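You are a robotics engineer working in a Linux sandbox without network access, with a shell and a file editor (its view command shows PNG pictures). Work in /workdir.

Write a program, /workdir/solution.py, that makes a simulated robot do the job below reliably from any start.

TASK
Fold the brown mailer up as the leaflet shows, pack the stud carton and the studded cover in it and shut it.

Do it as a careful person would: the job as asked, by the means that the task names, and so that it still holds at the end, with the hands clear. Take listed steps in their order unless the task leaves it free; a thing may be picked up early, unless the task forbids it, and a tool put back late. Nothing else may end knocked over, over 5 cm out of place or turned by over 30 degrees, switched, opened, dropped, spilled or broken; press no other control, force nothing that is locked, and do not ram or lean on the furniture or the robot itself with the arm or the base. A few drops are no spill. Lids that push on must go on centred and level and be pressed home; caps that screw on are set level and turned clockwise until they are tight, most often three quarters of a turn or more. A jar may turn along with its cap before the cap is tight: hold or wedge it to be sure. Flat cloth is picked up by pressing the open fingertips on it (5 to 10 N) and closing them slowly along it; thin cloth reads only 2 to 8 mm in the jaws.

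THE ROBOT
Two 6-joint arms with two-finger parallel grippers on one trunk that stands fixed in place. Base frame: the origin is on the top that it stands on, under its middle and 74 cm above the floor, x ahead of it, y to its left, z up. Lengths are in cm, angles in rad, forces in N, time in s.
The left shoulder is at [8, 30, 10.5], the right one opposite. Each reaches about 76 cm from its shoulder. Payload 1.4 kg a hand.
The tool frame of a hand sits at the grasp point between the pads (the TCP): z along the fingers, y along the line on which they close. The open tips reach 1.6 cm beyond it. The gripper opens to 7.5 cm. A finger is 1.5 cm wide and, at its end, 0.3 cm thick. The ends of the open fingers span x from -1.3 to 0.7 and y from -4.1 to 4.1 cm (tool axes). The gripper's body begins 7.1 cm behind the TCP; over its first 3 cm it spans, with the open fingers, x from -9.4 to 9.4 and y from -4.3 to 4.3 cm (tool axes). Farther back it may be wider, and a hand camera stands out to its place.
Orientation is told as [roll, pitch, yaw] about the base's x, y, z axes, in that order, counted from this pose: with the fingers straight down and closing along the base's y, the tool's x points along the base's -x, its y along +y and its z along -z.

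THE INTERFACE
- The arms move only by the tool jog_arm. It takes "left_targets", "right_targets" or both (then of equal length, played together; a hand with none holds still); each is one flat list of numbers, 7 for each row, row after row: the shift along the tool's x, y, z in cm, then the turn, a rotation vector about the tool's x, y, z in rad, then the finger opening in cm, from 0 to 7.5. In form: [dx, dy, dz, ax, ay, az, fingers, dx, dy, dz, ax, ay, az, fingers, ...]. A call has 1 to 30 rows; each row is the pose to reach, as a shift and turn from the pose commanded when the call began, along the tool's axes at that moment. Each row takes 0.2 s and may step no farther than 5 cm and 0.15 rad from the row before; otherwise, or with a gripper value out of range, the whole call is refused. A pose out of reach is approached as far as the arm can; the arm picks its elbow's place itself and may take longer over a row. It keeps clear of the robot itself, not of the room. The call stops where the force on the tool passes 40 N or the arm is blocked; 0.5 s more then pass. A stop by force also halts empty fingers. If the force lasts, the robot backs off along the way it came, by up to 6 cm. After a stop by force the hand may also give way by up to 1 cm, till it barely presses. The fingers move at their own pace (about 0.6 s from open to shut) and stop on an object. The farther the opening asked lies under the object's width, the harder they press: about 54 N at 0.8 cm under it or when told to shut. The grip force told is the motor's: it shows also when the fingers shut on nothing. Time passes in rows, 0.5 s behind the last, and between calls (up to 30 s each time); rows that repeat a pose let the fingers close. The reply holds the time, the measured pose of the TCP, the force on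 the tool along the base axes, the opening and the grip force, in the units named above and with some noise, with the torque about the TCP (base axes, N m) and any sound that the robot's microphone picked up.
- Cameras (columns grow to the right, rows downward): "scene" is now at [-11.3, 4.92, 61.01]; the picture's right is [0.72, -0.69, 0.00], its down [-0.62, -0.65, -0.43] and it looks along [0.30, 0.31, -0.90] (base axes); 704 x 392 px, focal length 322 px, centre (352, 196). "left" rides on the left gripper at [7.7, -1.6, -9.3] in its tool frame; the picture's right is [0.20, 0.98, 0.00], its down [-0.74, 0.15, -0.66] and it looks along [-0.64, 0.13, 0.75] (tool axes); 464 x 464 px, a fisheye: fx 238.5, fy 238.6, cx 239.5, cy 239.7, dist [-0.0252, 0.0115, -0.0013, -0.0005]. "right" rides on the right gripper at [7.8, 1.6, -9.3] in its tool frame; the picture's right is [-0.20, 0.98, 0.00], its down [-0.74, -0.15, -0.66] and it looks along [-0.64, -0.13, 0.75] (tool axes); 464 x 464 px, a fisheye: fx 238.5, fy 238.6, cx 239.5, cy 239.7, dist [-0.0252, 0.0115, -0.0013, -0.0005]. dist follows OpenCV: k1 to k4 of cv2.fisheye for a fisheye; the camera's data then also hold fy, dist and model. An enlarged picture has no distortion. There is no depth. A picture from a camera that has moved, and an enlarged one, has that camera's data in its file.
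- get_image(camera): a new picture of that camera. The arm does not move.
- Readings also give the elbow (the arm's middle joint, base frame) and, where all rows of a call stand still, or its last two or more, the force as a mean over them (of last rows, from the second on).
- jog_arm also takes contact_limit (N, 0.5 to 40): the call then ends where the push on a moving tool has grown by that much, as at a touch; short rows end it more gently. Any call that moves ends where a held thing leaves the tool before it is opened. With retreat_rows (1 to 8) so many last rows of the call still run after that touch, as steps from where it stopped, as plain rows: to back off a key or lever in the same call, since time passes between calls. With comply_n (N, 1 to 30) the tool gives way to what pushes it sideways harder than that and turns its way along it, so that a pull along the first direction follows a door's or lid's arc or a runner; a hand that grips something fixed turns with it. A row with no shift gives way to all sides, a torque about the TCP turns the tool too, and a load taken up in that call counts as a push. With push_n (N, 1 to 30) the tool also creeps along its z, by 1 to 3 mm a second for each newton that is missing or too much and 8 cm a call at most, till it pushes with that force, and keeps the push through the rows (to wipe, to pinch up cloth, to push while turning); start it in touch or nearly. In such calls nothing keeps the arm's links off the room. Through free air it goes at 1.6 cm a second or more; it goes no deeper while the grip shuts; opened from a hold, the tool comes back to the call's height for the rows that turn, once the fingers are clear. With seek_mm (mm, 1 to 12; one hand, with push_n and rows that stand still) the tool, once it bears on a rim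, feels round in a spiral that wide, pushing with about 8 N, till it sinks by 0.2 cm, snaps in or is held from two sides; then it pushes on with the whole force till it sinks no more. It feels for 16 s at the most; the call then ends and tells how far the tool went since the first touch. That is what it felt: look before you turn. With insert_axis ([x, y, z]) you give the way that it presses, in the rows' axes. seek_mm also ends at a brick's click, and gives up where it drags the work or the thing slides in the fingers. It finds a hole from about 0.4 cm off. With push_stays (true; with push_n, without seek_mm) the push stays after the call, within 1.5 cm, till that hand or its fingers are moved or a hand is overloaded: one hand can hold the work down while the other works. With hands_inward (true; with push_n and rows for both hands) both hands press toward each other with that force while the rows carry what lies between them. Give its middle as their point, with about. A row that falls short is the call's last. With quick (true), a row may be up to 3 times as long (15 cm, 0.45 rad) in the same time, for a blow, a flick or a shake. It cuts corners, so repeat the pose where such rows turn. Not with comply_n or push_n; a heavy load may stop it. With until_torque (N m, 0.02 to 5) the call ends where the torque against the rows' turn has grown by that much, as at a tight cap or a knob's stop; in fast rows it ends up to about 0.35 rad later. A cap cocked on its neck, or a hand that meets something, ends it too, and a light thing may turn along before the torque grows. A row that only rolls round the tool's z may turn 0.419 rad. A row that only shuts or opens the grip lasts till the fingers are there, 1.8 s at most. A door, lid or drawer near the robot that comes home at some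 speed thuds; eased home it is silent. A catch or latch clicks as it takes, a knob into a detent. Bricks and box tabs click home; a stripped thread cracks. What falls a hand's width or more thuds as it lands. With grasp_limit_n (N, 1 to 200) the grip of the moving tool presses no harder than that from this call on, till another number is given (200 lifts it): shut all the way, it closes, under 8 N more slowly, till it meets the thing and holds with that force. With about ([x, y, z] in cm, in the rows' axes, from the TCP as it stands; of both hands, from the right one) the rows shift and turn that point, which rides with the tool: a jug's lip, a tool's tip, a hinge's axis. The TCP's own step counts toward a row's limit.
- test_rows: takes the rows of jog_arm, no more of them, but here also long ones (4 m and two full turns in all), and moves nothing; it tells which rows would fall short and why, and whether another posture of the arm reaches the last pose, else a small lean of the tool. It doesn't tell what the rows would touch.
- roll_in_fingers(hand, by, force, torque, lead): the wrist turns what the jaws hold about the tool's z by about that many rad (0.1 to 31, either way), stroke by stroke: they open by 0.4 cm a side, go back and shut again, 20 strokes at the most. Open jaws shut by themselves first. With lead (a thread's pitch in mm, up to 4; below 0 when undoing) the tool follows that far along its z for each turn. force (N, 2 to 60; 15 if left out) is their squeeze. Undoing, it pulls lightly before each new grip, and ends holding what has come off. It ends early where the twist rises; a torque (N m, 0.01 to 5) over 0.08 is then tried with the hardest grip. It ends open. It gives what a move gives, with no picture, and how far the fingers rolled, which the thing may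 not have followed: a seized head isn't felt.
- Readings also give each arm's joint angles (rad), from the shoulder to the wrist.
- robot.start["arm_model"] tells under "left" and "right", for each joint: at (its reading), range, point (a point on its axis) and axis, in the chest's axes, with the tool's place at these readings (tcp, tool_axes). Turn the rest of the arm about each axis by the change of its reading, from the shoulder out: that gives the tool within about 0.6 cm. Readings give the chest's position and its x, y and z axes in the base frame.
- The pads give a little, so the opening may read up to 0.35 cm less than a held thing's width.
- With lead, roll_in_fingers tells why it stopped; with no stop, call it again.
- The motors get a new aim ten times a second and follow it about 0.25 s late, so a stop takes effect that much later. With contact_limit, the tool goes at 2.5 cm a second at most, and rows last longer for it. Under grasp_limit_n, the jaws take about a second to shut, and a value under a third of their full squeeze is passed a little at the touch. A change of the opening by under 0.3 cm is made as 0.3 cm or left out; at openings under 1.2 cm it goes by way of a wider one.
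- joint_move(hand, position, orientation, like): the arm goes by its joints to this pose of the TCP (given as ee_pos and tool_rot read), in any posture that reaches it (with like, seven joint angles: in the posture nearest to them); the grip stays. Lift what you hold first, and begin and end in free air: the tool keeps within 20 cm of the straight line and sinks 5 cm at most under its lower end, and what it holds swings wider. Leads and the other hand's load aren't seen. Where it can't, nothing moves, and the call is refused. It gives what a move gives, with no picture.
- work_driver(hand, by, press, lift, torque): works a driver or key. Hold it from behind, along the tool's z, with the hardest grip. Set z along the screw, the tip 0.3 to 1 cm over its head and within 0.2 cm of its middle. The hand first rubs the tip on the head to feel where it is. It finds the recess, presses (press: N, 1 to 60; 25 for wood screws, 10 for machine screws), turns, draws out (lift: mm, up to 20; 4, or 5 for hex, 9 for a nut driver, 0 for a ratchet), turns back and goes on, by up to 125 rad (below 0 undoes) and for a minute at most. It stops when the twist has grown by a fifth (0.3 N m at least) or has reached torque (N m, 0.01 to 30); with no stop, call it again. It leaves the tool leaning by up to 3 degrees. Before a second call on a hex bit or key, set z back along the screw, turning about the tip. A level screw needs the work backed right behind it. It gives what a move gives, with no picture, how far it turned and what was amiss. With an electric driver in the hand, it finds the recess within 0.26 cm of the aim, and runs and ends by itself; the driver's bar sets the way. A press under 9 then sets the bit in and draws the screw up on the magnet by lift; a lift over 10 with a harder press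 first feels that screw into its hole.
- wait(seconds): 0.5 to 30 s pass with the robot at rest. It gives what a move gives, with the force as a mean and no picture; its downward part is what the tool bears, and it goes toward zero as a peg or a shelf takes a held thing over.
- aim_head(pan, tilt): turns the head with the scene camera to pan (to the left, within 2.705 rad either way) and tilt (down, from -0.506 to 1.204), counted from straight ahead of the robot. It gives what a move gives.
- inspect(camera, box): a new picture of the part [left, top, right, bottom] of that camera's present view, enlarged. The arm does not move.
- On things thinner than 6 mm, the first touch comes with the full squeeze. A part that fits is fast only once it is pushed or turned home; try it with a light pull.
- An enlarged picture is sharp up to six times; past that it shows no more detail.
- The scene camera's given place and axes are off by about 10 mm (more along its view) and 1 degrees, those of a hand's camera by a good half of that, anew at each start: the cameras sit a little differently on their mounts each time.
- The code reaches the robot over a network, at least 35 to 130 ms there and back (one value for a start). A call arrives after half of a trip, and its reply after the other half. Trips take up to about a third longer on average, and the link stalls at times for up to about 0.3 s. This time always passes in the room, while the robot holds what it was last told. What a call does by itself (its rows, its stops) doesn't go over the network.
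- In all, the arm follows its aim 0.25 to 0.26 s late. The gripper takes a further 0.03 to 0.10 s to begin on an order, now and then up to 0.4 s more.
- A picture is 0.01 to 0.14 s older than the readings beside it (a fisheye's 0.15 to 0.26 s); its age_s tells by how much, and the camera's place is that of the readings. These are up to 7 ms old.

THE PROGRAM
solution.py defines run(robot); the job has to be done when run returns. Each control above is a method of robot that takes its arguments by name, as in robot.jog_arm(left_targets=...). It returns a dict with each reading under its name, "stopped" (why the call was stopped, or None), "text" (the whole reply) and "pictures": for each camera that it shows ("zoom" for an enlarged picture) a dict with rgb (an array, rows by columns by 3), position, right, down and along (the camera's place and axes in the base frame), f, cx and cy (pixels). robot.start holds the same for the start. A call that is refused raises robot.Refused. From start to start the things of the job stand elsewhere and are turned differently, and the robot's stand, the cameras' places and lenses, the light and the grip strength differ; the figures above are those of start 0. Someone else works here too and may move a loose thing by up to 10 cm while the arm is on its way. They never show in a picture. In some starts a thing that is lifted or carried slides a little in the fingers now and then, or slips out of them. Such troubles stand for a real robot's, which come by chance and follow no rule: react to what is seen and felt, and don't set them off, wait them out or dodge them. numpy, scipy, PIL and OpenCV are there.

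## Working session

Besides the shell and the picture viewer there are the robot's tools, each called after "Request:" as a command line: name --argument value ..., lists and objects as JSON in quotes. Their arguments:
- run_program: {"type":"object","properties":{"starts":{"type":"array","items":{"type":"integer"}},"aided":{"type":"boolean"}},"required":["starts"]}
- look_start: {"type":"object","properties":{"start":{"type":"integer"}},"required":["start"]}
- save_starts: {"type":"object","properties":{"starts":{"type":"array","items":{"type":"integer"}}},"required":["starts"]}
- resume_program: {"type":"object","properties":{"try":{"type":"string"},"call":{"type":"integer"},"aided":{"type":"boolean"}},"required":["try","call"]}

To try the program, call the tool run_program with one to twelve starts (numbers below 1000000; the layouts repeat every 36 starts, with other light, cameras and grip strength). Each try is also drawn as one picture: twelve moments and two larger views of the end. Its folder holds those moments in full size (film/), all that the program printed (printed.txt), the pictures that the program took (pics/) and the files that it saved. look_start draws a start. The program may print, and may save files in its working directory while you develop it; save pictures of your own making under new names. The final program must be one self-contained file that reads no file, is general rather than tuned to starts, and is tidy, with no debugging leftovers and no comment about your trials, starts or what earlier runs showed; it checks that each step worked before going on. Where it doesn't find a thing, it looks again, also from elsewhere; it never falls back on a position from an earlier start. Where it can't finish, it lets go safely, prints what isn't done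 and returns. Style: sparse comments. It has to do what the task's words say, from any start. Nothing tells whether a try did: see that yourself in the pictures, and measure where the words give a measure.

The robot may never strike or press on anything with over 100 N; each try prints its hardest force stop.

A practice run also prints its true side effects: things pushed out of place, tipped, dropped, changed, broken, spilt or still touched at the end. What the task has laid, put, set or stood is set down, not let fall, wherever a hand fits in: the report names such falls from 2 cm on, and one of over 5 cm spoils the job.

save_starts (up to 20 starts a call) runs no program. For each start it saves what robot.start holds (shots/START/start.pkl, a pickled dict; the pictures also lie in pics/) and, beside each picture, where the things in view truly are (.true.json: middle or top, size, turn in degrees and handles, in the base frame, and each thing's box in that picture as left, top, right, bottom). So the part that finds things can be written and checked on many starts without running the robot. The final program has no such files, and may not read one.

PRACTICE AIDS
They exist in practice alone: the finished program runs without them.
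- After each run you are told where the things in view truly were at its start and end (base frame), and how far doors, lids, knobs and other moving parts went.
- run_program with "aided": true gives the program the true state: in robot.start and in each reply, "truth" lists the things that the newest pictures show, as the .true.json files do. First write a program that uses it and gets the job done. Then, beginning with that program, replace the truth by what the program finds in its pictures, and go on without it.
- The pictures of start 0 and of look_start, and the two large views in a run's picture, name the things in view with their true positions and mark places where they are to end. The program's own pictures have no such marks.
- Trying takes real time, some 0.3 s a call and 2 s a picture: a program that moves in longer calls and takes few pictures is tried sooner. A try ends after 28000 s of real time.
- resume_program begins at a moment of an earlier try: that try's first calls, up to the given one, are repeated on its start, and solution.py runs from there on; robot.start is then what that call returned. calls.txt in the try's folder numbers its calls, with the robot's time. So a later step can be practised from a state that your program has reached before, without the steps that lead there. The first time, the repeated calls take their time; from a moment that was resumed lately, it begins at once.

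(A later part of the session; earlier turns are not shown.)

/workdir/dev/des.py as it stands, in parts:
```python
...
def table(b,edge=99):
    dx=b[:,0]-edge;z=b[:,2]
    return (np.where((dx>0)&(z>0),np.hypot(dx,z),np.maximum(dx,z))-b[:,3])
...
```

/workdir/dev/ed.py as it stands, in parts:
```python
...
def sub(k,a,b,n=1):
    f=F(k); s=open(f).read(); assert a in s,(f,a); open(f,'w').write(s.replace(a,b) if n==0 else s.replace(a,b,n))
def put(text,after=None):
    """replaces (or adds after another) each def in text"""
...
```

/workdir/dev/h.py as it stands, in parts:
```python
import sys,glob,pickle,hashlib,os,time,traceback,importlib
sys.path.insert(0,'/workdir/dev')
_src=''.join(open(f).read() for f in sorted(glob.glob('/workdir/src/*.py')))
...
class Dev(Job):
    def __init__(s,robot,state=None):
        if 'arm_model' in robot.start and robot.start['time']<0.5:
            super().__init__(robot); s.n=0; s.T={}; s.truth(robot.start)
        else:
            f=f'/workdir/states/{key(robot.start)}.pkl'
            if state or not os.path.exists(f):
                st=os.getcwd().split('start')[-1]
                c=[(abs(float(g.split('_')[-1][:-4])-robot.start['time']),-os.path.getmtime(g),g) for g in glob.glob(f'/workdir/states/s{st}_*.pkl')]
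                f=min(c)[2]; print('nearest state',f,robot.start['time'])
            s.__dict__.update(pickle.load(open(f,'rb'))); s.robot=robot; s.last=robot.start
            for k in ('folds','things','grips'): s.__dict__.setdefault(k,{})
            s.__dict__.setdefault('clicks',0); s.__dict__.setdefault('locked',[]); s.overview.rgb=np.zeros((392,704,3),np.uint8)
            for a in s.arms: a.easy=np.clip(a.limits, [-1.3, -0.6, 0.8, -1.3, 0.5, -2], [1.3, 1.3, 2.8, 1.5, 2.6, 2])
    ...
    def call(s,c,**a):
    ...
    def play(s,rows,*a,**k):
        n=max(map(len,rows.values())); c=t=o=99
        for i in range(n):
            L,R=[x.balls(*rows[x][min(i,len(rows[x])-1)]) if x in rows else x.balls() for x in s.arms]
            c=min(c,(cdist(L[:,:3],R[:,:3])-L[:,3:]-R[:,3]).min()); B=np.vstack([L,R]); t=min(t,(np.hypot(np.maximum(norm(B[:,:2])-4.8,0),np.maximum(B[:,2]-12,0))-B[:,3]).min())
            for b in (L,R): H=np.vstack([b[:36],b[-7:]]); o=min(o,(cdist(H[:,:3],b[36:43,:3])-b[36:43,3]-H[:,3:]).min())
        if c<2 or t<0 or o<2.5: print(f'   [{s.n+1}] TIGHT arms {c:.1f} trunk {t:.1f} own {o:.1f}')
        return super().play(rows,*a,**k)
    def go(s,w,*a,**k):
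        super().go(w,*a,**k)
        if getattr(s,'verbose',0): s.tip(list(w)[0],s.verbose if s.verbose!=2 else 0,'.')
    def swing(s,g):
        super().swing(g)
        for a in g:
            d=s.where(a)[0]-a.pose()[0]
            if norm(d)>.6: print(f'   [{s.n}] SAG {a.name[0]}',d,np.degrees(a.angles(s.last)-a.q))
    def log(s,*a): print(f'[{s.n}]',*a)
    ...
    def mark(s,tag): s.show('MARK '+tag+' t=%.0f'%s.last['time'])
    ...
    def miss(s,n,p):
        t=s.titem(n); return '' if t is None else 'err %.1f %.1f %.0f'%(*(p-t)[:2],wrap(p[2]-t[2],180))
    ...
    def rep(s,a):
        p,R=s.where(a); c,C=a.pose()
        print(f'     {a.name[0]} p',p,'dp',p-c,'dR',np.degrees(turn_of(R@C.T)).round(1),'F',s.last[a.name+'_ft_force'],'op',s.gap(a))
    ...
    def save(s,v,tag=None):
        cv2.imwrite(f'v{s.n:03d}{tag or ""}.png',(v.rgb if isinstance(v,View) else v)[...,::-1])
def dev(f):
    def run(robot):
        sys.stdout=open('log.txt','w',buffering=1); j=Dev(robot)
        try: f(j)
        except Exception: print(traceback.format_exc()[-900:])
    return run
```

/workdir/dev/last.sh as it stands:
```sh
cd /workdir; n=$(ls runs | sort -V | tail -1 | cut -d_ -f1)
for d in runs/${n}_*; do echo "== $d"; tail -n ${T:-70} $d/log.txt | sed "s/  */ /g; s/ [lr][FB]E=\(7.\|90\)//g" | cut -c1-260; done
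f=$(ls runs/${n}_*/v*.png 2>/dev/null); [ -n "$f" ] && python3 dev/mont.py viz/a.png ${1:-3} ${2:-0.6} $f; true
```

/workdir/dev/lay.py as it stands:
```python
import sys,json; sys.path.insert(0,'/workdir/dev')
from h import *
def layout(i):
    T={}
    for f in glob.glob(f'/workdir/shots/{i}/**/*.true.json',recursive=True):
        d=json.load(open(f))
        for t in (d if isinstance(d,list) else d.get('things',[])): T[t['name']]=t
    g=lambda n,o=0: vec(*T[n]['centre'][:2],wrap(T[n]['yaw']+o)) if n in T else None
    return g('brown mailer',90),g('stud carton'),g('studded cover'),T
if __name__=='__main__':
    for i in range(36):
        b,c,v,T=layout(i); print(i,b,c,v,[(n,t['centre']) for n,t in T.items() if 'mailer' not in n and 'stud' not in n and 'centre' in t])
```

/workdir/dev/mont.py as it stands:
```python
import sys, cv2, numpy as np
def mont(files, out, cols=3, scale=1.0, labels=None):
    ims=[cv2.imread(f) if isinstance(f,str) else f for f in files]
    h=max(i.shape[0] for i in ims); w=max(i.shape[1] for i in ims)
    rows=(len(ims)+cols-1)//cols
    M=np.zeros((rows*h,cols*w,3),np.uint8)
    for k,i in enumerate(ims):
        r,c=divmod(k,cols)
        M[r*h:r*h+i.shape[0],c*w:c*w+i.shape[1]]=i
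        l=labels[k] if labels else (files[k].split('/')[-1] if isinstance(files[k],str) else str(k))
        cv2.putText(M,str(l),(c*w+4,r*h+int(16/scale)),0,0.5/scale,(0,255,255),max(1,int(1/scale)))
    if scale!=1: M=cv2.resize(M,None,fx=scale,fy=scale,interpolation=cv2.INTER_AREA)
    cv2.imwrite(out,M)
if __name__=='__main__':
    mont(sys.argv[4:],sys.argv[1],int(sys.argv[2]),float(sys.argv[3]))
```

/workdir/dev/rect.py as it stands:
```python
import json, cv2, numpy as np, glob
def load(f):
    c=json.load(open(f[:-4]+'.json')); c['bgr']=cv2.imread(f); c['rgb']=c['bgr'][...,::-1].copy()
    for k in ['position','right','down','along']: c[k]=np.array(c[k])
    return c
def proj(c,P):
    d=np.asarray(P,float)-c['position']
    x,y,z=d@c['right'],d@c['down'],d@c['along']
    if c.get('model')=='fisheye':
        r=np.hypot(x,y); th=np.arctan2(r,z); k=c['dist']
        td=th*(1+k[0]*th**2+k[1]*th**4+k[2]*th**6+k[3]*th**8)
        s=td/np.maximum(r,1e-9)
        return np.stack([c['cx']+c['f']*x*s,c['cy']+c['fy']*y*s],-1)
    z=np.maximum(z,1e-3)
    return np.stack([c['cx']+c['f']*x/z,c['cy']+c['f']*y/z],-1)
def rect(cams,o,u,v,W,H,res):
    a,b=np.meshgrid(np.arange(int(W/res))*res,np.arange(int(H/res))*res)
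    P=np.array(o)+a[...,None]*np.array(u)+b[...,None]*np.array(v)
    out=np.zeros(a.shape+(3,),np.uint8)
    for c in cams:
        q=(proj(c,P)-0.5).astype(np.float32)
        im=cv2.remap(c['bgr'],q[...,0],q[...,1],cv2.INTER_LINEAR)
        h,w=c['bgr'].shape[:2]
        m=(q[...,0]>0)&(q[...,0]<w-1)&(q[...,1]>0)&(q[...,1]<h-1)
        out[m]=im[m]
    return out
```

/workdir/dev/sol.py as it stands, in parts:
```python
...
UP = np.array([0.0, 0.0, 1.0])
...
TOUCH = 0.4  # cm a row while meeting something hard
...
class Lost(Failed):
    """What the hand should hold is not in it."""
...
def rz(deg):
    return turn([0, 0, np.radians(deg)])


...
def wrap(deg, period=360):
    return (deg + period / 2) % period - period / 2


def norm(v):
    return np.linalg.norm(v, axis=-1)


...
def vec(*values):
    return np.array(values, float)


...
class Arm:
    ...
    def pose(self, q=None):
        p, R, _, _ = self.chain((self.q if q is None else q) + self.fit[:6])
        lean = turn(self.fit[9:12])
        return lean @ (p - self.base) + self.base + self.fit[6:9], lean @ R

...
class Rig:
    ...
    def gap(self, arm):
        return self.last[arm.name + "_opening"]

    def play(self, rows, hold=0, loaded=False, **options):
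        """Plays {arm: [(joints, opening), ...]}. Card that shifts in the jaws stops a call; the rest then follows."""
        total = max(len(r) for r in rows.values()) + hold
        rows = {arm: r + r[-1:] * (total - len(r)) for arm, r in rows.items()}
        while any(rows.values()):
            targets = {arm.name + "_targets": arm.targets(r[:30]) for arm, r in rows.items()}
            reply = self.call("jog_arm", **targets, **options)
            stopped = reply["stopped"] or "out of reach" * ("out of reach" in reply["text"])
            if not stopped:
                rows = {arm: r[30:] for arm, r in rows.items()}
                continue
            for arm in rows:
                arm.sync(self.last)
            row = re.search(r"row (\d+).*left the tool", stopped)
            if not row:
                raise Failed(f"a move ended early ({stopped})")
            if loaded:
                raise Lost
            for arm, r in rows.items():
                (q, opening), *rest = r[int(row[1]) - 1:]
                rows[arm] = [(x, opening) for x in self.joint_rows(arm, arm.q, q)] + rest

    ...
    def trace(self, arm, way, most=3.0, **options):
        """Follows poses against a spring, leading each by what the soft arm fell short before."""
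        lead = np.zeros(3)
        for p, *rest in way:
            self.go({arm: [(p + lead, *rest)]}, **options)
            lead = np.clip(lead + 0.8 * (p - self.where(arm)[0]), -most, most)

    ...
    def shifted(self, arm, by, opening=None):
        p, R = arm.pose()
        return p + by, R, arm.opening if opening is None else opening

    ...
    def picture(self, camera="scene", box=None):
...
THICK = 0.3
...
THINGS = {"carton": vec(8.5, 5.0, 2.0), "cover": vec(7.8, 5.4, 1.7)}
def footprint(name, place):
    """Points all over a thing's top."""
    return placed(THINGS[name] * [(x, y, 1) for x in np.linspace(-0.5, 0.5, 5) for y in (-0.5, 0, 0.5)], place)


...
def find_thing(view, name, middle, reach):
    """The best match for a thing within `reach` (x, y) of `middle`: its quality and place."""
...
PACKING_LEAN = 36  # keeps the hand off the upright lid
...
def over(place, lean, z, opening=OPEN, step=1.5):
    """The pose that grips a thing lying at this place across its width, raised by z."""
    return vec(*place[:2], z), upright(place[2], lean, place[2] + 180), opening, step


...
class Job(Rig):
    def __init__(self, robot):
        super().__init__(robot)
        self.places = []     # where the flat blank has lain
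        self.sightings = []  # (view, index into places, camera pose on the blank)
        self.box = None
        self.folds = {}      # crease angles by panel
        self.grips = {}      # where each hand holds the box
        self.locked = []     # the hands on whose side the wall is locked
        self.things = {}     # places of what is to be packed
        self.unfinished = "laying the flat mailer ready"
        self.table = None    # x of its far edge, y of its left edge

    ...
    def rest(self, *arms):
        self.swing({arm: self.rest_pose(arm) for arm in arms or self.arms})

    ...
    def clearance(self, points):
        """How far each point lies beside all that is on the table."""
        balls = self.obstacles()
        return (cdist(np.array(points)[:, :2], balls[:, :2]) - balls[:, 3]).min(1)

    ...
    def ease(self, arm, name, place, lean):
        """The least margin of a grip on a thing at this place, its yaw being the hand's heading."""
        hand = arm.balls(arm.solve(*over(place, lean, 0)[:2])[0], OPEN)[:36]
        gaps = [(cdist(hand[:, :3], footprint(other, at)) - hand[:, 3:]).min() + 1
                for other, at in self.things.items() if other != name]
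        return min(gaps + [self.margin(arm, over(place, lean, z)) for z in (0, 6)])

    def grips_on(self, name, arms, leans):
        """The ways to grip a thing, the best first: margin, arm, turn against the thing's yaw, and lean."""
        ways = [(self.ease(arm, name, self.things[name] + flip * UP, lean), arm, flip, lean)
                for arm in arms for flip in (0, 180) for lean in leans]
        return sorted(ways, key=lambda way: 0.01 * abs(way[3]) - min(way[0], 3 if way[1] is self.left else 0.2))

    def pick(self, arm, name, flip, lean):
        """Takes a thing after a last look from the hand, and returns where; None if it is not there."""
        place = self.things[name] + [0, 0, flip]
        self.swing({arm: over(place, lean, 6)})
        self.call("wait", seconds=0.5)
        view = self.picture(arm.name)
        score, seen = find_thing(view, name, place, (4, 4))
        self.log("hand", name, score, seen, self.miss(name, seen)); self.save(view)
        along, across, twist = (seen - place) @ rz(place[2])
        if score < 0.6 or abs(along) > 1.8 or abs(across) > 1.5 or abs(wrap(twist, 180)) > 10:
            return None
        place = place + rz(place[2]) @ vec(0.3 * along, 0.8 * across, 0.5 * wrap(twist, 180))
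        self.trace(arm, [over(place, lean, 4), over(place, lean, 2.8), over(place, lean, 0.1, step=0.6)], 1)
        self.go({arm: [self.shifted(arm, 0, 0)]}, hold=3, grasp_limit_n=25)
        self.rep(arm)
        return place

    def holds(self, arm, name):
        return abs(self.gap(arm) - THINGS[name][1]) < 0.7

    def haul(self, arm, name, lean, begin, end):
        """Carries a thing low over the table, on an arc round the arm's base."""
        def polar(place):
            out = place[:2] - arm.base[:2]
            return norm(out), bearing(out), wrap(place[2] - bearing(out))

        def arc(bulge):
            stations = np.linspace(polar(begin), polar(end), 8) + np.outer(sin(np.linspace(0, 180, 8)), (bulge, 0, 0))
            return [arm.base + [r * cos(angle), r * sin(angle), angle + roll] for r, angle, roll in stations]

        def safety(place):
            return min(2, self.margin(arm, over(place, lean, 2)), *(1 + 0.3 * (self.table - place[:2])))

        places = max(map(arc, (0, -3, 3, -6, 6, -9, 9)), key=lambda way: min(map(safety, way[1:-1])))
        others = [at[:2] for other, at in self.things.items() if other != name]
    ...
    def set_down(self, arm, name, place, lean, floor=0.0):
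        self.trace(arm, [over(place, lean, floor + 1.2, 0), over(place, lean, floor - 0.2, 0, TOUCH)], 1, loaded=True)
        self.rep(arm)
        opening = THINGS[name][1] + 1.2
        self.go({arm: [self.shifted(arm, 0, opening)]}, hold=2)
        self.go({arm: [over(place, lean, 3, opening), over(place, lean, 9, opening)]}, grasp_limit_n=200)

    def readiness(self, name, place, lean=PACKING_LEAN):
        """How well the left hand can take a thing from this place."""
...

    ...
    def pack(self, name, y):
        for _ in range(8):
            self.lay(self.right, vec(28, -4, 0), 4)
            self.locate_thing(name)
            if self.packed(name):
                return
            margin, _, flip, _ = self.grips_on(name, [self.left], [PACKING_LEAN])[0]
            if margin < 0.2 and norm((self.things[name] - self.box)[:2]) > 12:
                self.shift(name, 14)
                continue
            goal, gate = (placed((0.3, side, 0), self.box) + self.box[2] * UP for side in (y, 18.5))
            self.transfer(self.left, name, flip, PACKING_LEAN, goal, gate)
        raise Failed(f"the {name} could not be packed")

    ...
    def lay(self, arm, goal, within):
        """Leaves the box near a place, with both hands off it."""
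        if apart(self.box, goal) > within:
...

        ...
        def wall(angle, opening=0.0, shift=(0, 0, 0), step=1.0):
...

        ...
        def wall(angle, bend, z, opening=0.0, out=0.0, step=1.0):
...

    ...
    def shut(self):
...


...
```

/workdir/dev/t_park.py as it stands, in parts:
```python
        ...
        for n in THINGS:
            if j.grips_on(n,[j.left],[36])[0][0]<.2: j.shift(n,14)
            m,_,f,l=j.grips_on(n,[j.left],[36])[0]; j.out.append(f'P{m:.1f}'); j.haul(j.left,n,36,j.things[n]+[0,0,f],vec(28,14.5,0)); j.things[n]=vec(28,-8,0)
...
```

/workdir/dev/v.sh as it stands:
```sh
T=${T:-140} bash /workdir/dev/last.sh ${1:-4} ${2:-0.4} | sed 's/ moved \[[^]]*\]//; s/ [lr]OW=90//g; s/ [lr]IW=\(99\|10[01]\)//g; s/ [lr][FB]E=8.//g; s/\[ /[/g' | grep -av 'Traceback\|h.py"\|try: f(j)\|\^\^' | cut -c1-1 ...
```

```bash
cd /workdir; cat > /tmp/e.py <<'E'
import sys; sys.path.insert(0,'/workdir/dev')
from ed import *
sub('40','''        self.unfinished =''','''        self.thwarted = []   # grips on things that the arm could not carry through
        self.doubted = None  # the place at which a hand camera last missed a thing
        self.unfinished =''')
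put('''
    def grips_on(self, name, arms, leans):
        """The ways to grip a thing, the best first: margin, arm, turn against the thing's yaw, and lean."""
        ways = [(min(3, self.ease(arm, name, self.things[name] + flip * UP, lean))
                 - 2 * self.thwarted.count((name, arm, lean)), arm, flip, lean)
                for arm in arms for flip in (0, 180) for lean in leans]
        return sorted(ways, key=lambda way: 0.01 * abs(way[3]) - min(way[0], 3 if way[1] is self.left else 0.8))

    def pick(self, arm, name, flip, lean):
        """Takes a thing after a last look from the hand, and returns where it lay."""
        place = self.things[name] + flip * UP
        self.swing({arm: over(place, lean, 6)})
        self.call("wait", seconds=0.5)
        view = self.picture(arm.name)
        score, seen = find_thing(view, name, place, (4, 4))
        self.log("hand", name, score, seen, self.miss(name, seen)); self.save(view)
        along, across, twist = (seen - place) @ rz(place[2])
        if score > 0.55 and abs(along) < 1.8 and abs(across) < 1.5 and abs(wrap(twist, 180)) < 10:
            place = place + rz(place[2]) @ vec(0.3 * along, 0.8 * across, 0.5 * wrap(twist, 180))
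        elif self.doubted is None or norm(place[:2] - self.doubted) > 0.7:
            self.doubted = place[:2]
            raise Lost(f"the {name} was moved")
        self.trace(arm, [over(place, lean, 4), over(place, lean, 2.8), over(place, lean, 0.1, step=0.6)], 1)
        self.go({arm: [self.shifted(arm, 0, 0)]}, hold=4, grasp_limit_n=25)
        self.rep(arm)
        if not self.holds(arm, name):
            raise Lost(f"the {name} is not in the jaws")
        return place

    def holds(self, arm, name):
        return arm.opening == 0 and abs(self.gap(arm) - THINGS[name][1]) < 0.7

    def free_place(self, arm, name, lean, least_y):
        """Where this grip can leave a thing for the left hand to take: beyond least_y, or between the arms."""
        handy, then = (vec(30, least_y + 12), PACKING_LEAN) if arm is self.left else (vec(22, 3), 0)
        spots = np.mgrid[9:min(34, self.table[0] - 3):1.5, handy[1] - 9:self.table[1] - 2:1.5].reshape(2, -1).T
        present = self.things.pop(name)
        best = 0, None
        for spot in sorted(spots, key=lambda spot: norm(spot - handy))[:200]:
            for place in (vec(*spot, yaw) for yaw in range(-180, 180, 15)):
                points = footprint(name, place)
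                if points[:, 1].min() > handy[1] - 11.5 and self.clearance(points).min() > 2:
                    if (ease := self.ease(arm, name, place, lean) + 0.7) > max(1.5, best[0]):
                        best = max(best, (min(ease, max(0.1, self.readiness(name, place, then))), place), key=lambda b: b[0])
            if best[0] > 2:
                break
        self.things[name] = present
        return best[1]

    def transfer(self, arm, name, flip, lean, goal, gate=None):
        """Moves a thing to the goal, from the gate on over the box's wall. Ends at rest, whatever came of it."""
        def over_box():
            return gate is not None and norm((arm.pose()[0] - self.box)[:2]) < 17

        try:
            self.haul(arm, name, lean, self.pick(arm, name, flip, lean), goal if gate is None else gate)
            if gate is not None:
                self.go({arm: [over(gate, lean, 8, 0, 2.5), over(goal, lean, 8, 0, 2.5)]}, loaded=True)
            self.set_down(arm, name, goal, lean, 0 if gate is None else THICK)
            self.things[name], self.thwarted = goal, []
        except Failed as failure:
            self.log("LOST", failure)
            if not isinstance(failure, Lost):
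                self.thwarted.append((name, arm, lean))
            if self.holds(arm, name):
                if over_box():
                    self.go({arm: [self.raised(arm, 8), over(gate, lean, 8, 0)]})
                self.go({arm: [self.raised(arm, 1.2), (*self.raised(arm, 0), TOUCH)]})
            self.go({arm: [self.shifted(arm, 0, 6.6), self.raised(arm, 9, 6.6)]}, grasp_limit_n=200)
        if over_box():
            self.go({arm: [over(gate, lean, 9, arm.opening, 2.5)]})
        self.rest(arm)
''')
put('''
    def raised(self, arm, z, opening=None):
        return self.shifted(arm, (z - arm.pose()[0][2]) * UP, opening)
''',after='shifted')
sub('45','if margin < 0.2 and','if margin < 1 and')
sub('10','''                raise Lost
''','''                raise Lost("it slipped out")
''')
sub('dev/t_park.py','[0][0]<.2','[0][0]<1')
sub('dev/h.py',"s.__dict__.setdefault('locked',[]);","s.__dict__.setdefault('locked',[]); s.__dict__.setdefault('thwarted',[]); s.__dict__.setdefault('doubted',None);")
sub('dev/h.py',"if c<2 or t<0 or o<2.5:","if c<0.3 or t<0 or o<2:")
E
python3 /tmp/e.py; cat > solution.py <<'E'
import sys; sys.path.insert(0,'/workdir/dev')
from h import *
def main(j):
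    j.pack('cover',3.9); j.mark('filled'); j.shut(); j.mark('done')
run=dev(main)
E
(timeout 900 python3 dev/t_park.py > /tmp/park.txt 2>&1 &)
```

```text
(no output)
```

Request:
resume_program --try "083_start4" --call 387 --aided true

```text
start 4: the program ran to its end; ended at 875 s after 87 calls; force stops 0; side effects: sp cover is still touched; picture: runs/084_start4/film.png
truly, at the start (base frame, cm): brown mailer middle [22.8, 8.7, 0.2], turned 63.0 degrees; stud carton middle [27.4, 37.9, 1.0], turned -33.0 degrees; brown mailer inside top [22.4, 8.9, 0.3], turned 63.0 degrees; studded cover middle [10.5, 47.9, 0.9], turned 165.0 degrees; brown mailer right inner wall middle [32.2, 27.0, 0.2], turned to 0.0 degrees (shut 90.0, open 0.0); brown mailer right wall top middle [30.7, 24.1, 0.2], turned to 0.0 degrees (shut 90.0, open 0.0); brown mailer right outer wall middle [29.1, 21.1, 0.2], turned to 0.0 degrees (shut 90.0, open 0.0); brown mailer right front ear middle [36.9, 16.3, 0.2], turned to -0.0 degrees (shut 90.0, open 0.0); brown mailer right back ear middle [20.7, 24.6, 0.2], turned to 0.0 degrees (shut 90.0, open 0.0); brown mailer front wall middle [31.0, 4.5, 0.2], turned to 0.0 degrees (shut 90.0, open 0.0); brown mailer left front ear middle [24.8, -7.2, 0.2], turned to -0.0 degrees (shut 90.0, open 0.0); brown mailer right lid wing middle [11.9, 27.7, 0.2], turned to 0.0 degrees (shut 90.0, open 0.0); brown mailer back wall middle [14.6, 12.9, 0.2], turned to -0.0 degrees (shut 90.0, open 0.0); brown mailer left inner wall middle [13.4, -9.7, 0.2], turned to 0.0 degrees (shut 90.0, open 0.0); brown mailer left wall top middle [14.9, -6.7, 0.2], turned to 0.0 degrees (shut 90.0, open 0.0); brown mailer left outer wall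 middle [16.5, -3.7, 0.2], turned to 0.0 degrees (shut 90.0, open 0.0)
truly, at the end (base frame, cm): brown mailer middle [26.5, -5.7, 0.2], turned -100.0 degrees; stud carton middle [26.2, -9.5, 1.3], turned -10.0 degrees; brown mailer inside top [26.9, -5.8, 0.3], turned -100.0 degrees; studded cover middle [13.1, 40.0, 0.9], turned 163.0 degrees; brown mailer right outer wall middle [24.6, -16.4, 3.2], turned to 89.6 degrees (shut 90.0, open 0.0); brown mailer left outer wall middle [28.5, 4.9, 3.2], turned to 89.6 degrees (shut 90.0, open 0.0); brown mailer left wall top middle [28.4, 4.6, 6.3], turned to 80.7 degrees (shut 90.0, open 0.0); brown mailer left inner wall middle [28.3, 4.2, 3.4], turned to 98.5 degrees (shut 90.0, open 0.0); brown mailer lid middle [32.4, -6.8, 12.2], turned to 1.5 degrees (shut 90.0, open 0.0); brown mailer tuck flap middle [32.2, -6.8, 20.9], turned to -0.1 degrees (shut 90.0, open 0.0); brown mailer back wall middle [32.6, -6.8, 3.2], turned to 90.1 degrees (shut 90.0, open 0.0); brown mailer left lid wing middle [34.5, 5.0, 12.4], turned to 0.5 degrees (shut 90.0, open 0.0); brown mailer front wall middle [20.4, -4.6, 3.2], turned to 89.3 degrees (shut 90.0, open 0.0)
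truly, parts that move: brown mailer right inner wall turns from 90 (shut) to 0 (open) degrees: 0 at the start, 0 to 110.8 on the way, 98.5 at the end; brown mailer right wall top turns from 90 (shut) to 0 (open) degrees: 0 at the start, 0 to 99.5 on the way, 80.7 at the end; brown mailer right outer wall turns from 90 (shut) to 0 (open) degrees: 0 at the start, 0 to 90.5 on the way, 89.6 at the end; brown mailer right front ear turns from 90 (shut) to 0 (open) degrees: -0 at the start, -0 to 90.2 on the way, 89.5 at the end; brown mailer right back ear turns from 90 (shut) to 0 (open) degrees: 0 at the start, 0 to 99.1 on the way, 89.5 at the end; brown mailer front wall turns from 90 (shut) to 0 (open) degrees: 0 at the start, 0 to 89.4 on the way, 89.3 at the end; brown mailer left front ear turns from 90 (shut) to 0 (open) degrees: -0 at the start, -0 to 90 on the way, 89.5 at the end; brown mailer right lid wing turns from 90 (shut) to 0 (open) degrees: 0 at the start, 0 to 0.9 on the way, 0.9 at the end
```

```bash
cd /workdir; bash dev/v.sh | sed 's/ [lr]WT=8.//g; s/ [lr]IW=9.//g; s/ FW=89 BW=90//'
```

```text
== runs/084_start4
nearest state /workdir/states/s4_777.5.pkl 777.7
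[388] LOOK 0.013 err [0.24 0.07 0.32] FW=90/89 BW=91/90 0.2s
[391] cover 0.4451119601726532 [8.86 42.12 182. ] err -4.6 0.4 21
[394] cover 0.5008655190467834 [38.02 53.3 170. ] err 24.5 11.6 9
[397] cover 0.580988883972168 [38.42 -54.86 13. ] err 24.9 -96.6 32
[400] cover 0.5122787356376648 [20.4 75.22 121. ] err 6.9 33.5 -40
[403] cover 0.46031370759010315 [8.92 42.36 54. ] err -4.6 0.7 73
[406] cover 0.46421709656715393 [20.08 81.8 187. ] err 6.6 40.1 26
[409] cover 0.49931955337524414 [38.1 53.3 170. ] err 24.6 11.6 9
[412] cover 0.5835421085357666 [38.42 -54.86 13. ] err 24.9 -96.6 32
[414] cover 0.48191899061203003 [48.76 70.86 80. ] err 35.3 29.2 -81
[417] cover 0.4982442557811737 [11.1 40.86 238. ] err -2.4 -0.8 77
[422] cover 0.7419883012771606 [13.34 41.74 161. ] err -0.2 0.0 0
[424] park cover left 2.6645986156042287 180 -15 [30. 26. 105.]
[427] hand cover 0.6886719465255737 [12.5 43.3 70. ] err -1.0 1.6 89
[427] LOST the cover was moved
[432] LOOK 0.015 err [0.26 0.05 0. ] FW=90/89 BW=92/90 0.2s
[435] cover 0.47293031215667725 [8.62 43.04 166. ] err -4.9 1.3 5
[438] cover 0.5070968270301819 [38.3 53.36 168. ] err 24.8 11.7 7
[441] cover 0.578171968460083 [37.88 -54.7 15. ] err 24.4 -96.4 34
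[443] cover 0.48962002992630005 [43.96 -64.88 112. ] err 30.5 -106.6 -49
[446] cover 0.5035085678100586 [11.1 40.86 238. ] err -2.4 -0.8 77
[449] cover 0.4617380201816559 [10.12 43.94 257. ] err -3.4 2.2 -84
[452] cover 0.5058655738830566 [38.16 53.3 168. ] err 24.7 11.6 7
[455] cover 0.5796807408332825 [37.96 -54.78 13. ] err 24.5 -96.5 32
[457] cover 0.4822368621826172 [48.74 64.1 149. ] err 35.2 22.4 -12
[460] cover 0.45730453729629517 [8.92 42.36 54. ] err -4.6 0.7 73
[465] cover 0.6525035500526428 [11.92 40.94 257. ] err -1.6 -0.8 -84
[467] park cover left 1.448319770427159 180 -30 [30. 26. 105.]
[470] hand cover 0.7301310896873474 [11.76 40.92 250. ] err -1.7 -0.8 89
 l p [11.34 39.62 1.6 ] dp [-0.54 -1.53 1.47] dR [-4.5 1.1 -0.1] F [0.0, -0.2, 6.1] op 4.37
[474] LOST the cover is not in the jaws
elf.shift(name, 14)
 File "/workdir/dev/sol.py", line 1011, in shift
 return self.transfer(arm, name, flip, lean, goal)
 File "/workdir/dev/sol.py", line 1042, in transfer
 self.go({arm: [self.shifted(arm, 0, 6.6), self.raised(arm, 9, 6.6)]}, grasp_limit_n=200)
 super().go(w,*a,**k)
 File "/workdir/dev/sol.py", line 257, in go
 rows[arm] += zip(arm.line(q, goal, count), np.linspace(opening, goal[2], count + 1)[1:])
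 File "/workdir/dev/sol.py", line 177, in line
 raise Failed(f"the {self.name} arm cannot reach {np.round(goal[0], 1)}")
sol.Failed: the left arm cannot reach [11.9 41.1 9. ]
```

```bash
cd /workdir; ls runs/084_start4/pics | grep png | tr '\n' ' '; cat /tmp/park.txt | cut -c1-250
```

```text
443_zoom.png 444_zoom.png 446_scene.png 447_zoom.png 449_scene.png 450_zoom.png 452_scene.png 453_zoom.png 455_scene.png 456_zoom.png 458_scene.png 459_zoom.png 461_scene.png 462_zoom.png 464_scene.png 465_zoom.png 467_scene.png 468_zoom.png 470_scene.png 472_scene.png 473_zoom.png 477_scene.png 478_zoom.png 483_left.png 487_scene.png 488_zoom.png 490_scene.png 491_zoom.png 493_scene.png 494_zoom.png 496_scene.png 497_zoom.png 499_scene.png 501_scene.png 502_zoom.png 504_scene.png 505_zoom.png 507_scene.png 508_zoom.png 510_scene.png 511_zoom.png 513_scene.png 515_scene.png 516_zoom.png 520_scene.png 521_zoom.png 526_left.png 0 P1.1 (max 31,47 m1.9) P1.4 (max 30,53 m2.0) 0s
1 car l m3.0 l0 ->[ 30.  37. 120.] (max 31,37 m3.5) P2.6 (max 32,37 m3.5) P2.8 (max 28,30 m2.9) 0s
2 car l m3.0 l-15 ->[ 30.   32.5 -45. ] (max 30,32 m3.4) cov l m3.0 l0 ->[ 19.5  32.5 -60. ] (max 28,32 m0.8) P2.5 (max 31,32 m3.3) cov l m2.5 l-30 ->[30. 26. 90.] (max 30,32 m2.7) P3.0 (max 31,26 m3.9) 4s
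3 cov l m3.0 l0 ->[ 30.  37. -90.] (max 30,37 m3.8) car l m3.0 l-15 ->[30. 26. 15.] (max 30,36 m3.8) P3.0 (max 30,26 m3.8) P3.0 (max 31,37 m3.9) 1s
4 P2.6 (max 31,38 m2.7) P1.5 (max 30,48 m1.5) 0s
5 cov l m3.0 l0 ->[30. 37. 75.] (max 34,37 m3.8) car l m3.0 l0 ->[ 21.  37. -75.] (max 26,37 m2.5) P2.0 (max 29,37 m1.8) P3.0 (max 30,37 m3.9) 2s
6 cov l m3.0 l0 ->[30. 37. 75.] (max 30,37 m2.4) car l m2.6 l-30 ->[ 21.  37. -90.] (max 23,37 m1.9) P1.7 (max 29,37 m2.3) P3.0 (max 32,37 m3.9) 8s
7 car l m3.0 l0 ->[30. 37. 75.] (max 30,37 m2.7) cov l m2.4 l-15 ->[21. 37. 75.] (max 23,37 m2.4) P1.5 (max 31,37 m3.9) P2.3 (max 29,37 m2.4) 1s
8 P2.6 (max 31,58 m3.9) P2.7 (max 32,47 m2.8) 0s
9 cov l m3.0 l0 ->[ 18.  37. -45.] (max 25,37 m0.7) P2.2 (max 29,32 m2.8) cov l m3.0 l-30 ->[30. 26. 90.] (max 30,37 m2.9) P3.0 (max 30,26 m3.6) 6s
10 car l m3.0 l0 ->[30. 26. 15.] (max 30,35 m3.9) P3.0 (max 30,26 m3.8) P3.0 (max 31,45 m3.8) 1s
11 cov l m2.6 l-15 ->[  30.   37. -105.] (max 30,37 m2.8) car l m3.0 l0 ->[21. 37. 75.] (max 31,37 m3.9) P2.0 (max 29,37 m2.5) P3.0 (max 30,37 m3.9) 1s
12 P3.0 (max 31,71 m3.8) cov l m3.0 l0 ->[30. 26. 15.] (max 30,43 m3.8) P3.0 (max 30,26 m3.8) 1s
13 P2.2 (max 30,61 m2.2) cov l m2.9 l-15 ->[30. 26. 90.] (max 30,37 m3.1) P3.0 (max 30,26 m3.3) 1s
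14 car l m3.0 l0 ->[30. 31. 60.] (max 30,31 m3.9) cov l m2.9 l0 ->[19.5 31.  60. ] (max 31,31 m1.8) P2.8 (max 30,31 m3.8) cov l m3.0 l-15 ->[30. 26. 90.] (max 30,31 m2.8) P3.0 (max 30,26 m3.8) 3s
15 car l m3.0 l-30 ->[ 30.   32.5 135. ] (max 30,32 m3.7) cov l m3.0 l0 ->[ 21.   32.5 -90. ] (max 35,32 m1.3) P3.0 (max 31,32 m3.0) P1.1 (max 28,32 m1.0) 4s
16 car l m2.0 l-15 ->[ 30.   32.5 -45. ] (max 30,32 m2.2) cov l m3.0 l0 ->[ 19.5  32.5 -60. ] (max 27,32 m0.8) P2.0 (max 31,33 m2.5) cov l m2.9 l-30 ->[30. 26. 90.] (max 30,32 m2.9) P3.0 (max 30,27 m3.7) 4s
17 cov l m3.0 l0 ->[30. 31. 60.] (max 30,31 m3.8) car l m3.0 l0 ->[ 21.  31. -90.] (max 31,31 m1.1) car l m2.1 l-30 ->[21. 26. 90.] (max 24,31 m1.5) P1.5 (max 29,26 m1.3) P3.0 (max 31,31 m3.8) 12s
18 cov l m3.0 l0 ->[  27.    32.5 -105. ] (max 27,32 m3.8) P2.0 (max 36,32 m2.8) P3.0 (max 30,33 m3.9) 0s
19 P3.0 (max 31,51 m2.4) P3.0 (max 30,62 m3.8) 0s
20 car l m3.0 l0 ->[30. 37. 75.] (max 30,37 m3.9) cov l m1.7 l-30 ->[ 21.  37. 105.] (max 22,37 m1.7) P2.0 (max 30,37 m3.8) P2.6 (max 29,37 m2.6) 1s
21 P2.1 (max 31,66 m2.1) P3.0 (max 32,55 m2.9) 0s
22 car l m3.0 l0 ->[30. 37. 75.] (max 30,37 m3.2) cov l m2.1 l27 ->[21. 37. 75.] (max 30,37 m1.6) P2.3 (max 32,37 m3.9) P2.0 (max 29,37 m2.1) 1s
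23 P3.0 (max 33,61 m3.9) P3.0 (max 30,64 m3.9) 0s
24 car l m3.0 l0 ->[30. 31. 60.] (max 31,31 m4.0) cov r m0.9 l-30 ->[ 22.5   3.  -45. ] (max 22,3 m1.4) cov l m3.0 l0 ->[ 21.  31. -90.] (max 27,31 m1.1) P2.2 (max 31,31 m3.8) cov l m2.4 l-30 ->[30. 26. 90.] (max 30,30 m2.9) P3.0 (max 30,26 m3.8) 3s
25 P3.0 (max 29,33 m3.9) cov l m-0.3 l27 ->[30. 26. 15.] (max 30,51 m-0.7) P3.0 (max 30,26 m3.8) 1s
26 cov l m2.1 l-15 ->[18. 37. 45.] (max 20,37 m1.8) P2.1 (max 29,30 m2.1) cov l m1.9 l-30 ->[30. 26. 90.] (max 30,37 m2.6) P3.0 (max 30,26 m3.6) 5s
27 car l m3.0 l0 ->[30. 37. 75.] (max 34,37 m4.0) cov l m3.0 l-15 ->[21. 37. 75.] (max 23,37 m3.8) P1.5 (max 31,36 m3.9) P2.2 (max 29,37 m2.3) 7s
28 car l m3.0 l0 ->[ 30.   32.5 -45. ] (max 30,32 m3.7) cov l m3.0 l0 ->[ 19.5  32.5 -60. ] (max 29,32 m0.8) P2.5 (max 31,32 m3.2) cov l m2.6 l-30 ->[30. 26. 90.] (max 30,32 m2.7) P3.0 (max 30,26 m3.8) 4s
29 car l m3.0 l-15 ->[18.  32.5 75. ] (max 31,32 m1.5) car l m2.0 l-15 ->[18.  21.5 60. ] (max 22,33 m0.9) P1.3 (max 28,21 m1.2) cov l m3.0 l0 ->[30. 26. 15.] (max 30,30 m4.0) P3.0 (max 30,26 m3.8) 14s
30 P3.0 (max 32,60 m3.7) P3.0 (max 36,64 m3.6) 0s
31 P2.1 (max 31,49 m2.3) P3.0 (max 30,45 m2.2) 0s
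32 P3.0 (max 31,57 m3.1) P3.0 (max 31,56 m3.9) 0s
33 cov l m3.0 l0 ->[ 30.   32.5 -45. ] (max 30,32 m3.9) car l m0.4 l0 ->[ 21.  31. 105.] (max 25,31 m0.4) P1.4 (max 30,31 m1.2) P3.0 (max 31,33 m3.4) 4s
34 car l m3.0 l-15 ->[  30.   31. -120.] (max 30,31 m3.8) cov r m1.5 l0 ->[ 22.5   3.  135. ] (max 22,3 m1.0) cov l m3.0 l0 ->[19.5 31.  45. ] (max 26,31 m3.3) P1.5 (max 30,30 m3.9) cov l m3.0 l0 ->[30. 26. 15.] (max 30,31 m1.9) P3.0 (max 30,26 m3.8)
35 P3.0 (max 31,67 m3.9) P2.9 (max 30,44 m3.1) 0s
```

```bash
cd /workdir; P=runs/084_start4/pics; python3 dev/mont.py viz/a.png 3 0.8 $P/447_zoom.png $P/478_zoom.png $P/521_zoom.png $P/483_left.png $P/526_left.png; python3 -c "
import cv2; print(cv2.imread('viz/a.png').shape)"
```

```text
(742, 1690, 3)
```

View /workdir/viz/a.png

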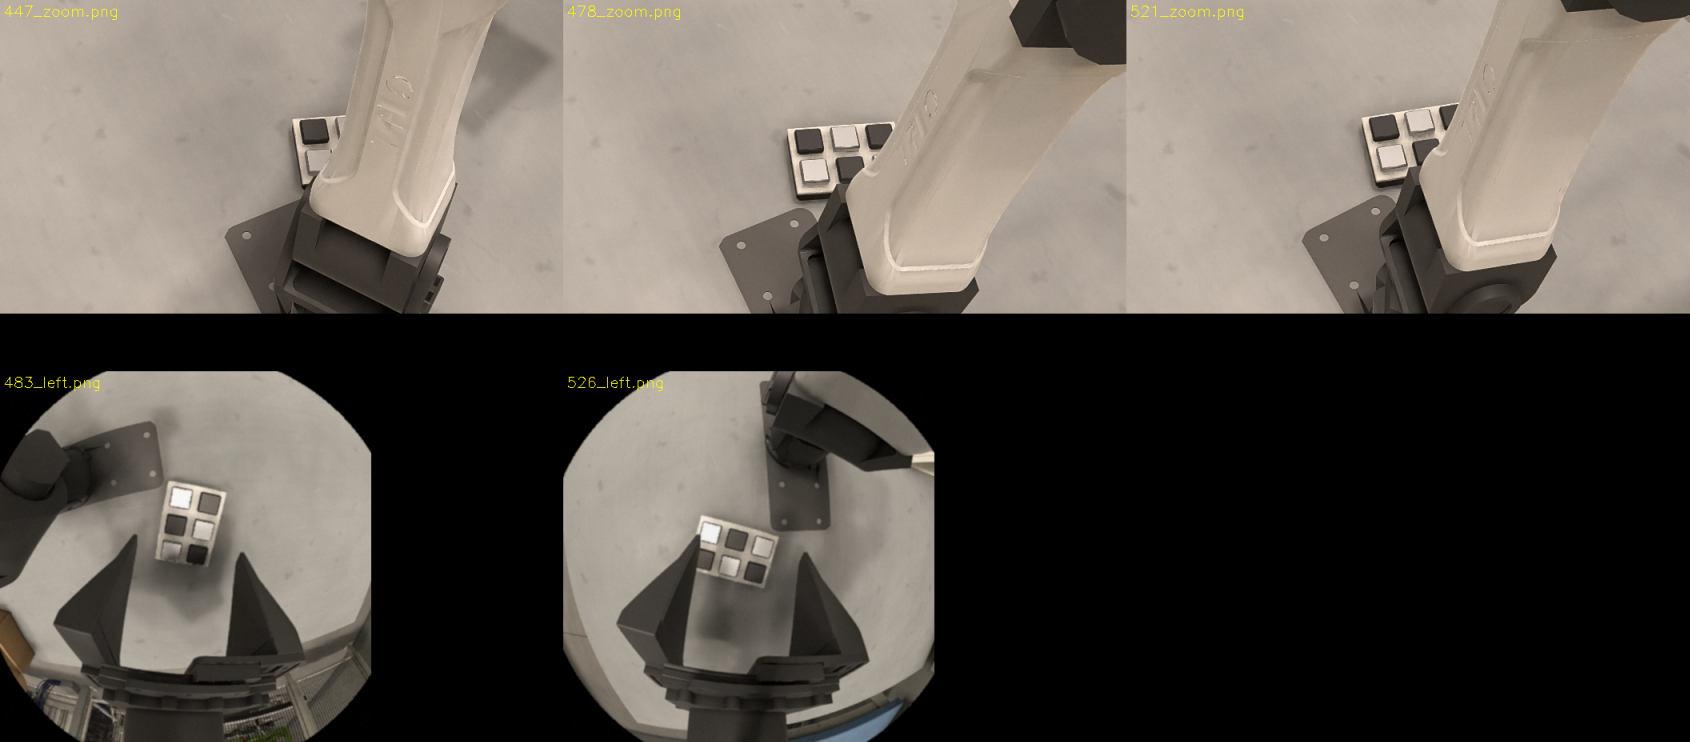

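```bash
cd /workdir; ls runs/084_start4/pics | head -4; cat runs/084_start4/pics/483_left.json | head -c 900; echo; ls shots | wc -l; ls shots/4 shots/4/pics; ls runs/*/pics/*_zoom.png | wc -l;  ls runs/*/pics/*_left.png | wc -l; ls runs/*/pics/*_scene.png | wc -l; ls runs/*/pics/*true* | wc -l; cat dev/vis.py | head -60 | cut -c1-200; cat dev/lay.py
```

```text
443_zoom.json
443_zoom.png
444_zoom.json
444_zoom.png
{"position": [9.69, 41.4, 19.28], "right": [0.1551, 0.9877, 0.0197], "down": [0.906, -0.1502, 0.3957], "along": [0.3938, -0.0435, -0.9181], "f": 238.5, "cx": 239.5, "cy": 239.7, "fy": 238.6, "dist": [-0.0252, 0.0115, -0.0013, -0.0005], "model": "fisheye", "age_s": 0.185}
36
shots/4:
pics
start.pkl

shots/4/pics:
000_left.json
000_left.png
000_left.true.json
000_right.json
000_right.png
000_right.true.json
000_scene.json
000_scene.png
000_scene.true.json
533
308
401
0
import numpy as np, cv2
from scipy.optimize import least_squares
from lib import *
from rect import proj
HALF=[(-12.28,1.05),(-12.28,10.52),(-12.05,10.52),(-11.8,13.74),(-10.46,16.24),(-6.88,16.24),(-6.48,15.85),None,
 (-6.24,16.3),(-6.24,16.94),(-5.9,16.94),(-5.67,23.5),(-4.5,23.5),None,(-4.3,23.8),(-2.3,23.8),None,(-2.0,23.5),(2.0,23.5),None,(2.3,23.8),(4.3,23.8),None,(4.5,23.5),(5.67,23.5),(5.9,16.94),(6.24,16.9
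 (6.48,15.85),(6.88,16.24),(10.46,16.24),(11.8,13.74),(12.0,11.2),None,(12.75,10.67),(13.35,11.8),(14.25,12.7),(15.9,13.85),(17.65,14.85),(21.8,14.85),(23.62,9.7),(24.26,9.7),None,(24.5,9.22),(27.5,9.
 (-2.05,10.42),(-4.5,10.42),(-4.5,9.95),(-2.05,9.95),(-2.05,10.42),None,(4.5,10.42),(2.05,10.42),(2.05,9.95),(4.5,9.95),(4.5,10.42)]
def outline(step=0.6):
    P=[];N=[];slot=[]
    for k,(a,b) in enumerate(zip(HALF,HALF[1:])):
        if a is None or b is None: continue
        a=np.array(a);b=np.array(b);L=np.linalg.norm(b-a);n=int(round(L/step))
        d=(b-a)/L;sl=abs(a[1]-10.2)<0.3 and abs(a[0])<5
        for i in range(n):
            p=a+(b-a)*(i+.5)/n;nn=np.array([-d[1],d[0]])
            for s in(1,-1): P.append([p[0],s*p[1],0.3]);N.append([nn[0],s*nn[1],0]);slot.append(sl)
    return np.array(P),np.array(N),np.array(slot)
OP,ON,OS=outline()
def brown(rgb):
    f=rgb.astype(np.float32)+4
    lr=np.log(f[...,0]/f[...,2]);lum=f.mean(2)
    g=(lum>70)&(lum<245)&(np.abs(lr)<0.25)
    m=np.median(lr[g]) if g.sum()>500 else 0
    return lr-m,lum
def samp(im,q): return cv2.remap(im,(q[...,0]-.5).astype(np.float32),(q[...,1]-.5).astype(np.float32),cv2.INTER_LINEAR,borderValue=0)
def edges(cam,P,N,rad):
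    if 'br' not in cam: cam['br'],cam['lum']=brown(cam['rgb'])
    if 'soft' not in cam: cam['soft']=(np.clip(cam['br']/0.4,0,1)*np.clip((cam['lum']-40)/60,0,1)).astype(np.float32)
    q=proj(cam,P);t=proj(cam,P+0.05*np.cross(N,[0,0,1]))-q;t/=np.linalg.norm(t,axis=1)[:,None]+1e-9
    n=np.c_[t[:,1],-t[:,0]];n*=np.sign(((proj(cam,P+0.05*N)-q)*n).sum(1))[:,None]
    s=np.arange(-rad-3,rad+3.01,0.5);Q=q[:,None]+s[None,:,None]*n[:,None]
    v=samp(cam['soft'],Q);l=samp(cam['lum'],Q)
    k=np.array([1,1,1,1,0,-1,-1,-1,-1],np.float32)[None]/4
    g=cv2.filter2D(v,-1,k)[:,6:-6];out=l[:,12:]
    sc=g*(out>65)*(1-0.3*np.abs(s[6:-6])/rad)
    i=sc.argmax(1);r=np.arange(len(i));ok=(sc[r,i]>0.45)&(i>0)&(i<g.shape[1]-1)
    i=np.clip(i,1,g.shape[1]-2);a,b,c=g[r,i-1],g[r,i],g[r,i+1]
    d=s[6:-6][i]+0.5*np.clip(0.5*(a-c)/np.minimum(a-2*b+c,-1e-6),-1,1)
    return q+d[:,None]*n,n,ok
def moved(cam,x):
    R=rv(x[3:]);c=dict(cam);c['position']=cam['position']+x[:3]
    for k in['right','down','along']: c[k]=R@cam[k]
    return c
def fitcam(cam,pose,rads=(30,20,10,5,3,3)):
    B=Rz(pose[2]);P=OP@B.T+[pose[0],pose[1],0];N=ON@B.T;x=np.zeros(6)
    edges(cam,P,N,3)
    for rad in rads:
        e,n,ok=edges(moved(cam,x),P,N,rad)
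        if rad>6: ok&=~OS
        f=lambda x:np.r_[((proj(moved(cam,x),P[ok])-e[ok])*n[ok]).sum(1),x[:3]*rad/5,x[3:]*rad]
        x=least_squares(f,x,loss='cauchy',f_scale=max(0.5,rad/6)).x
    return x,ok.sum(),np.median(np.abs(f(x))),(P,e,ok)
def truepose(T):
    c=np.array(T['brown mailer']['centre']);v=np.array(T['lIW']['pivot'])-T['rIW']['pivot']
    return np.array([c[0],c[1],np.degrees(np.arctan2(v[1],v[0]))+90])
import sys,json; sys.path.insert(0,'/workdir/dev')
from h import *
def layout(i):
    T={}
    for f in glob.glob(f'/workdir/shots/{i}/**/*.true.json',recursive=True):
        d=json.load(open(f))
        for t in (d if isinstance(d,list) else d.get('things',[])): T[t['name']]=t
    g=lambda n,o=0: vec(*T[n]['centre'][:2],wrap(T[n]['yaw']+o)) if n in T else None
    return g('brown mailer',90),g('stud carton'),g('studded cover'),T
if __name__=='__main__':
    for i in range(36):
        b,c,v,T=layout(i); print(i,b,c,v,[(n,t['centre']) for n,t in T.items() if 'mailer' not in n and 'stud' not in n and 'centre' in t])ls: cannot access 'runs/*/pics/*true*': No such file or directory
```

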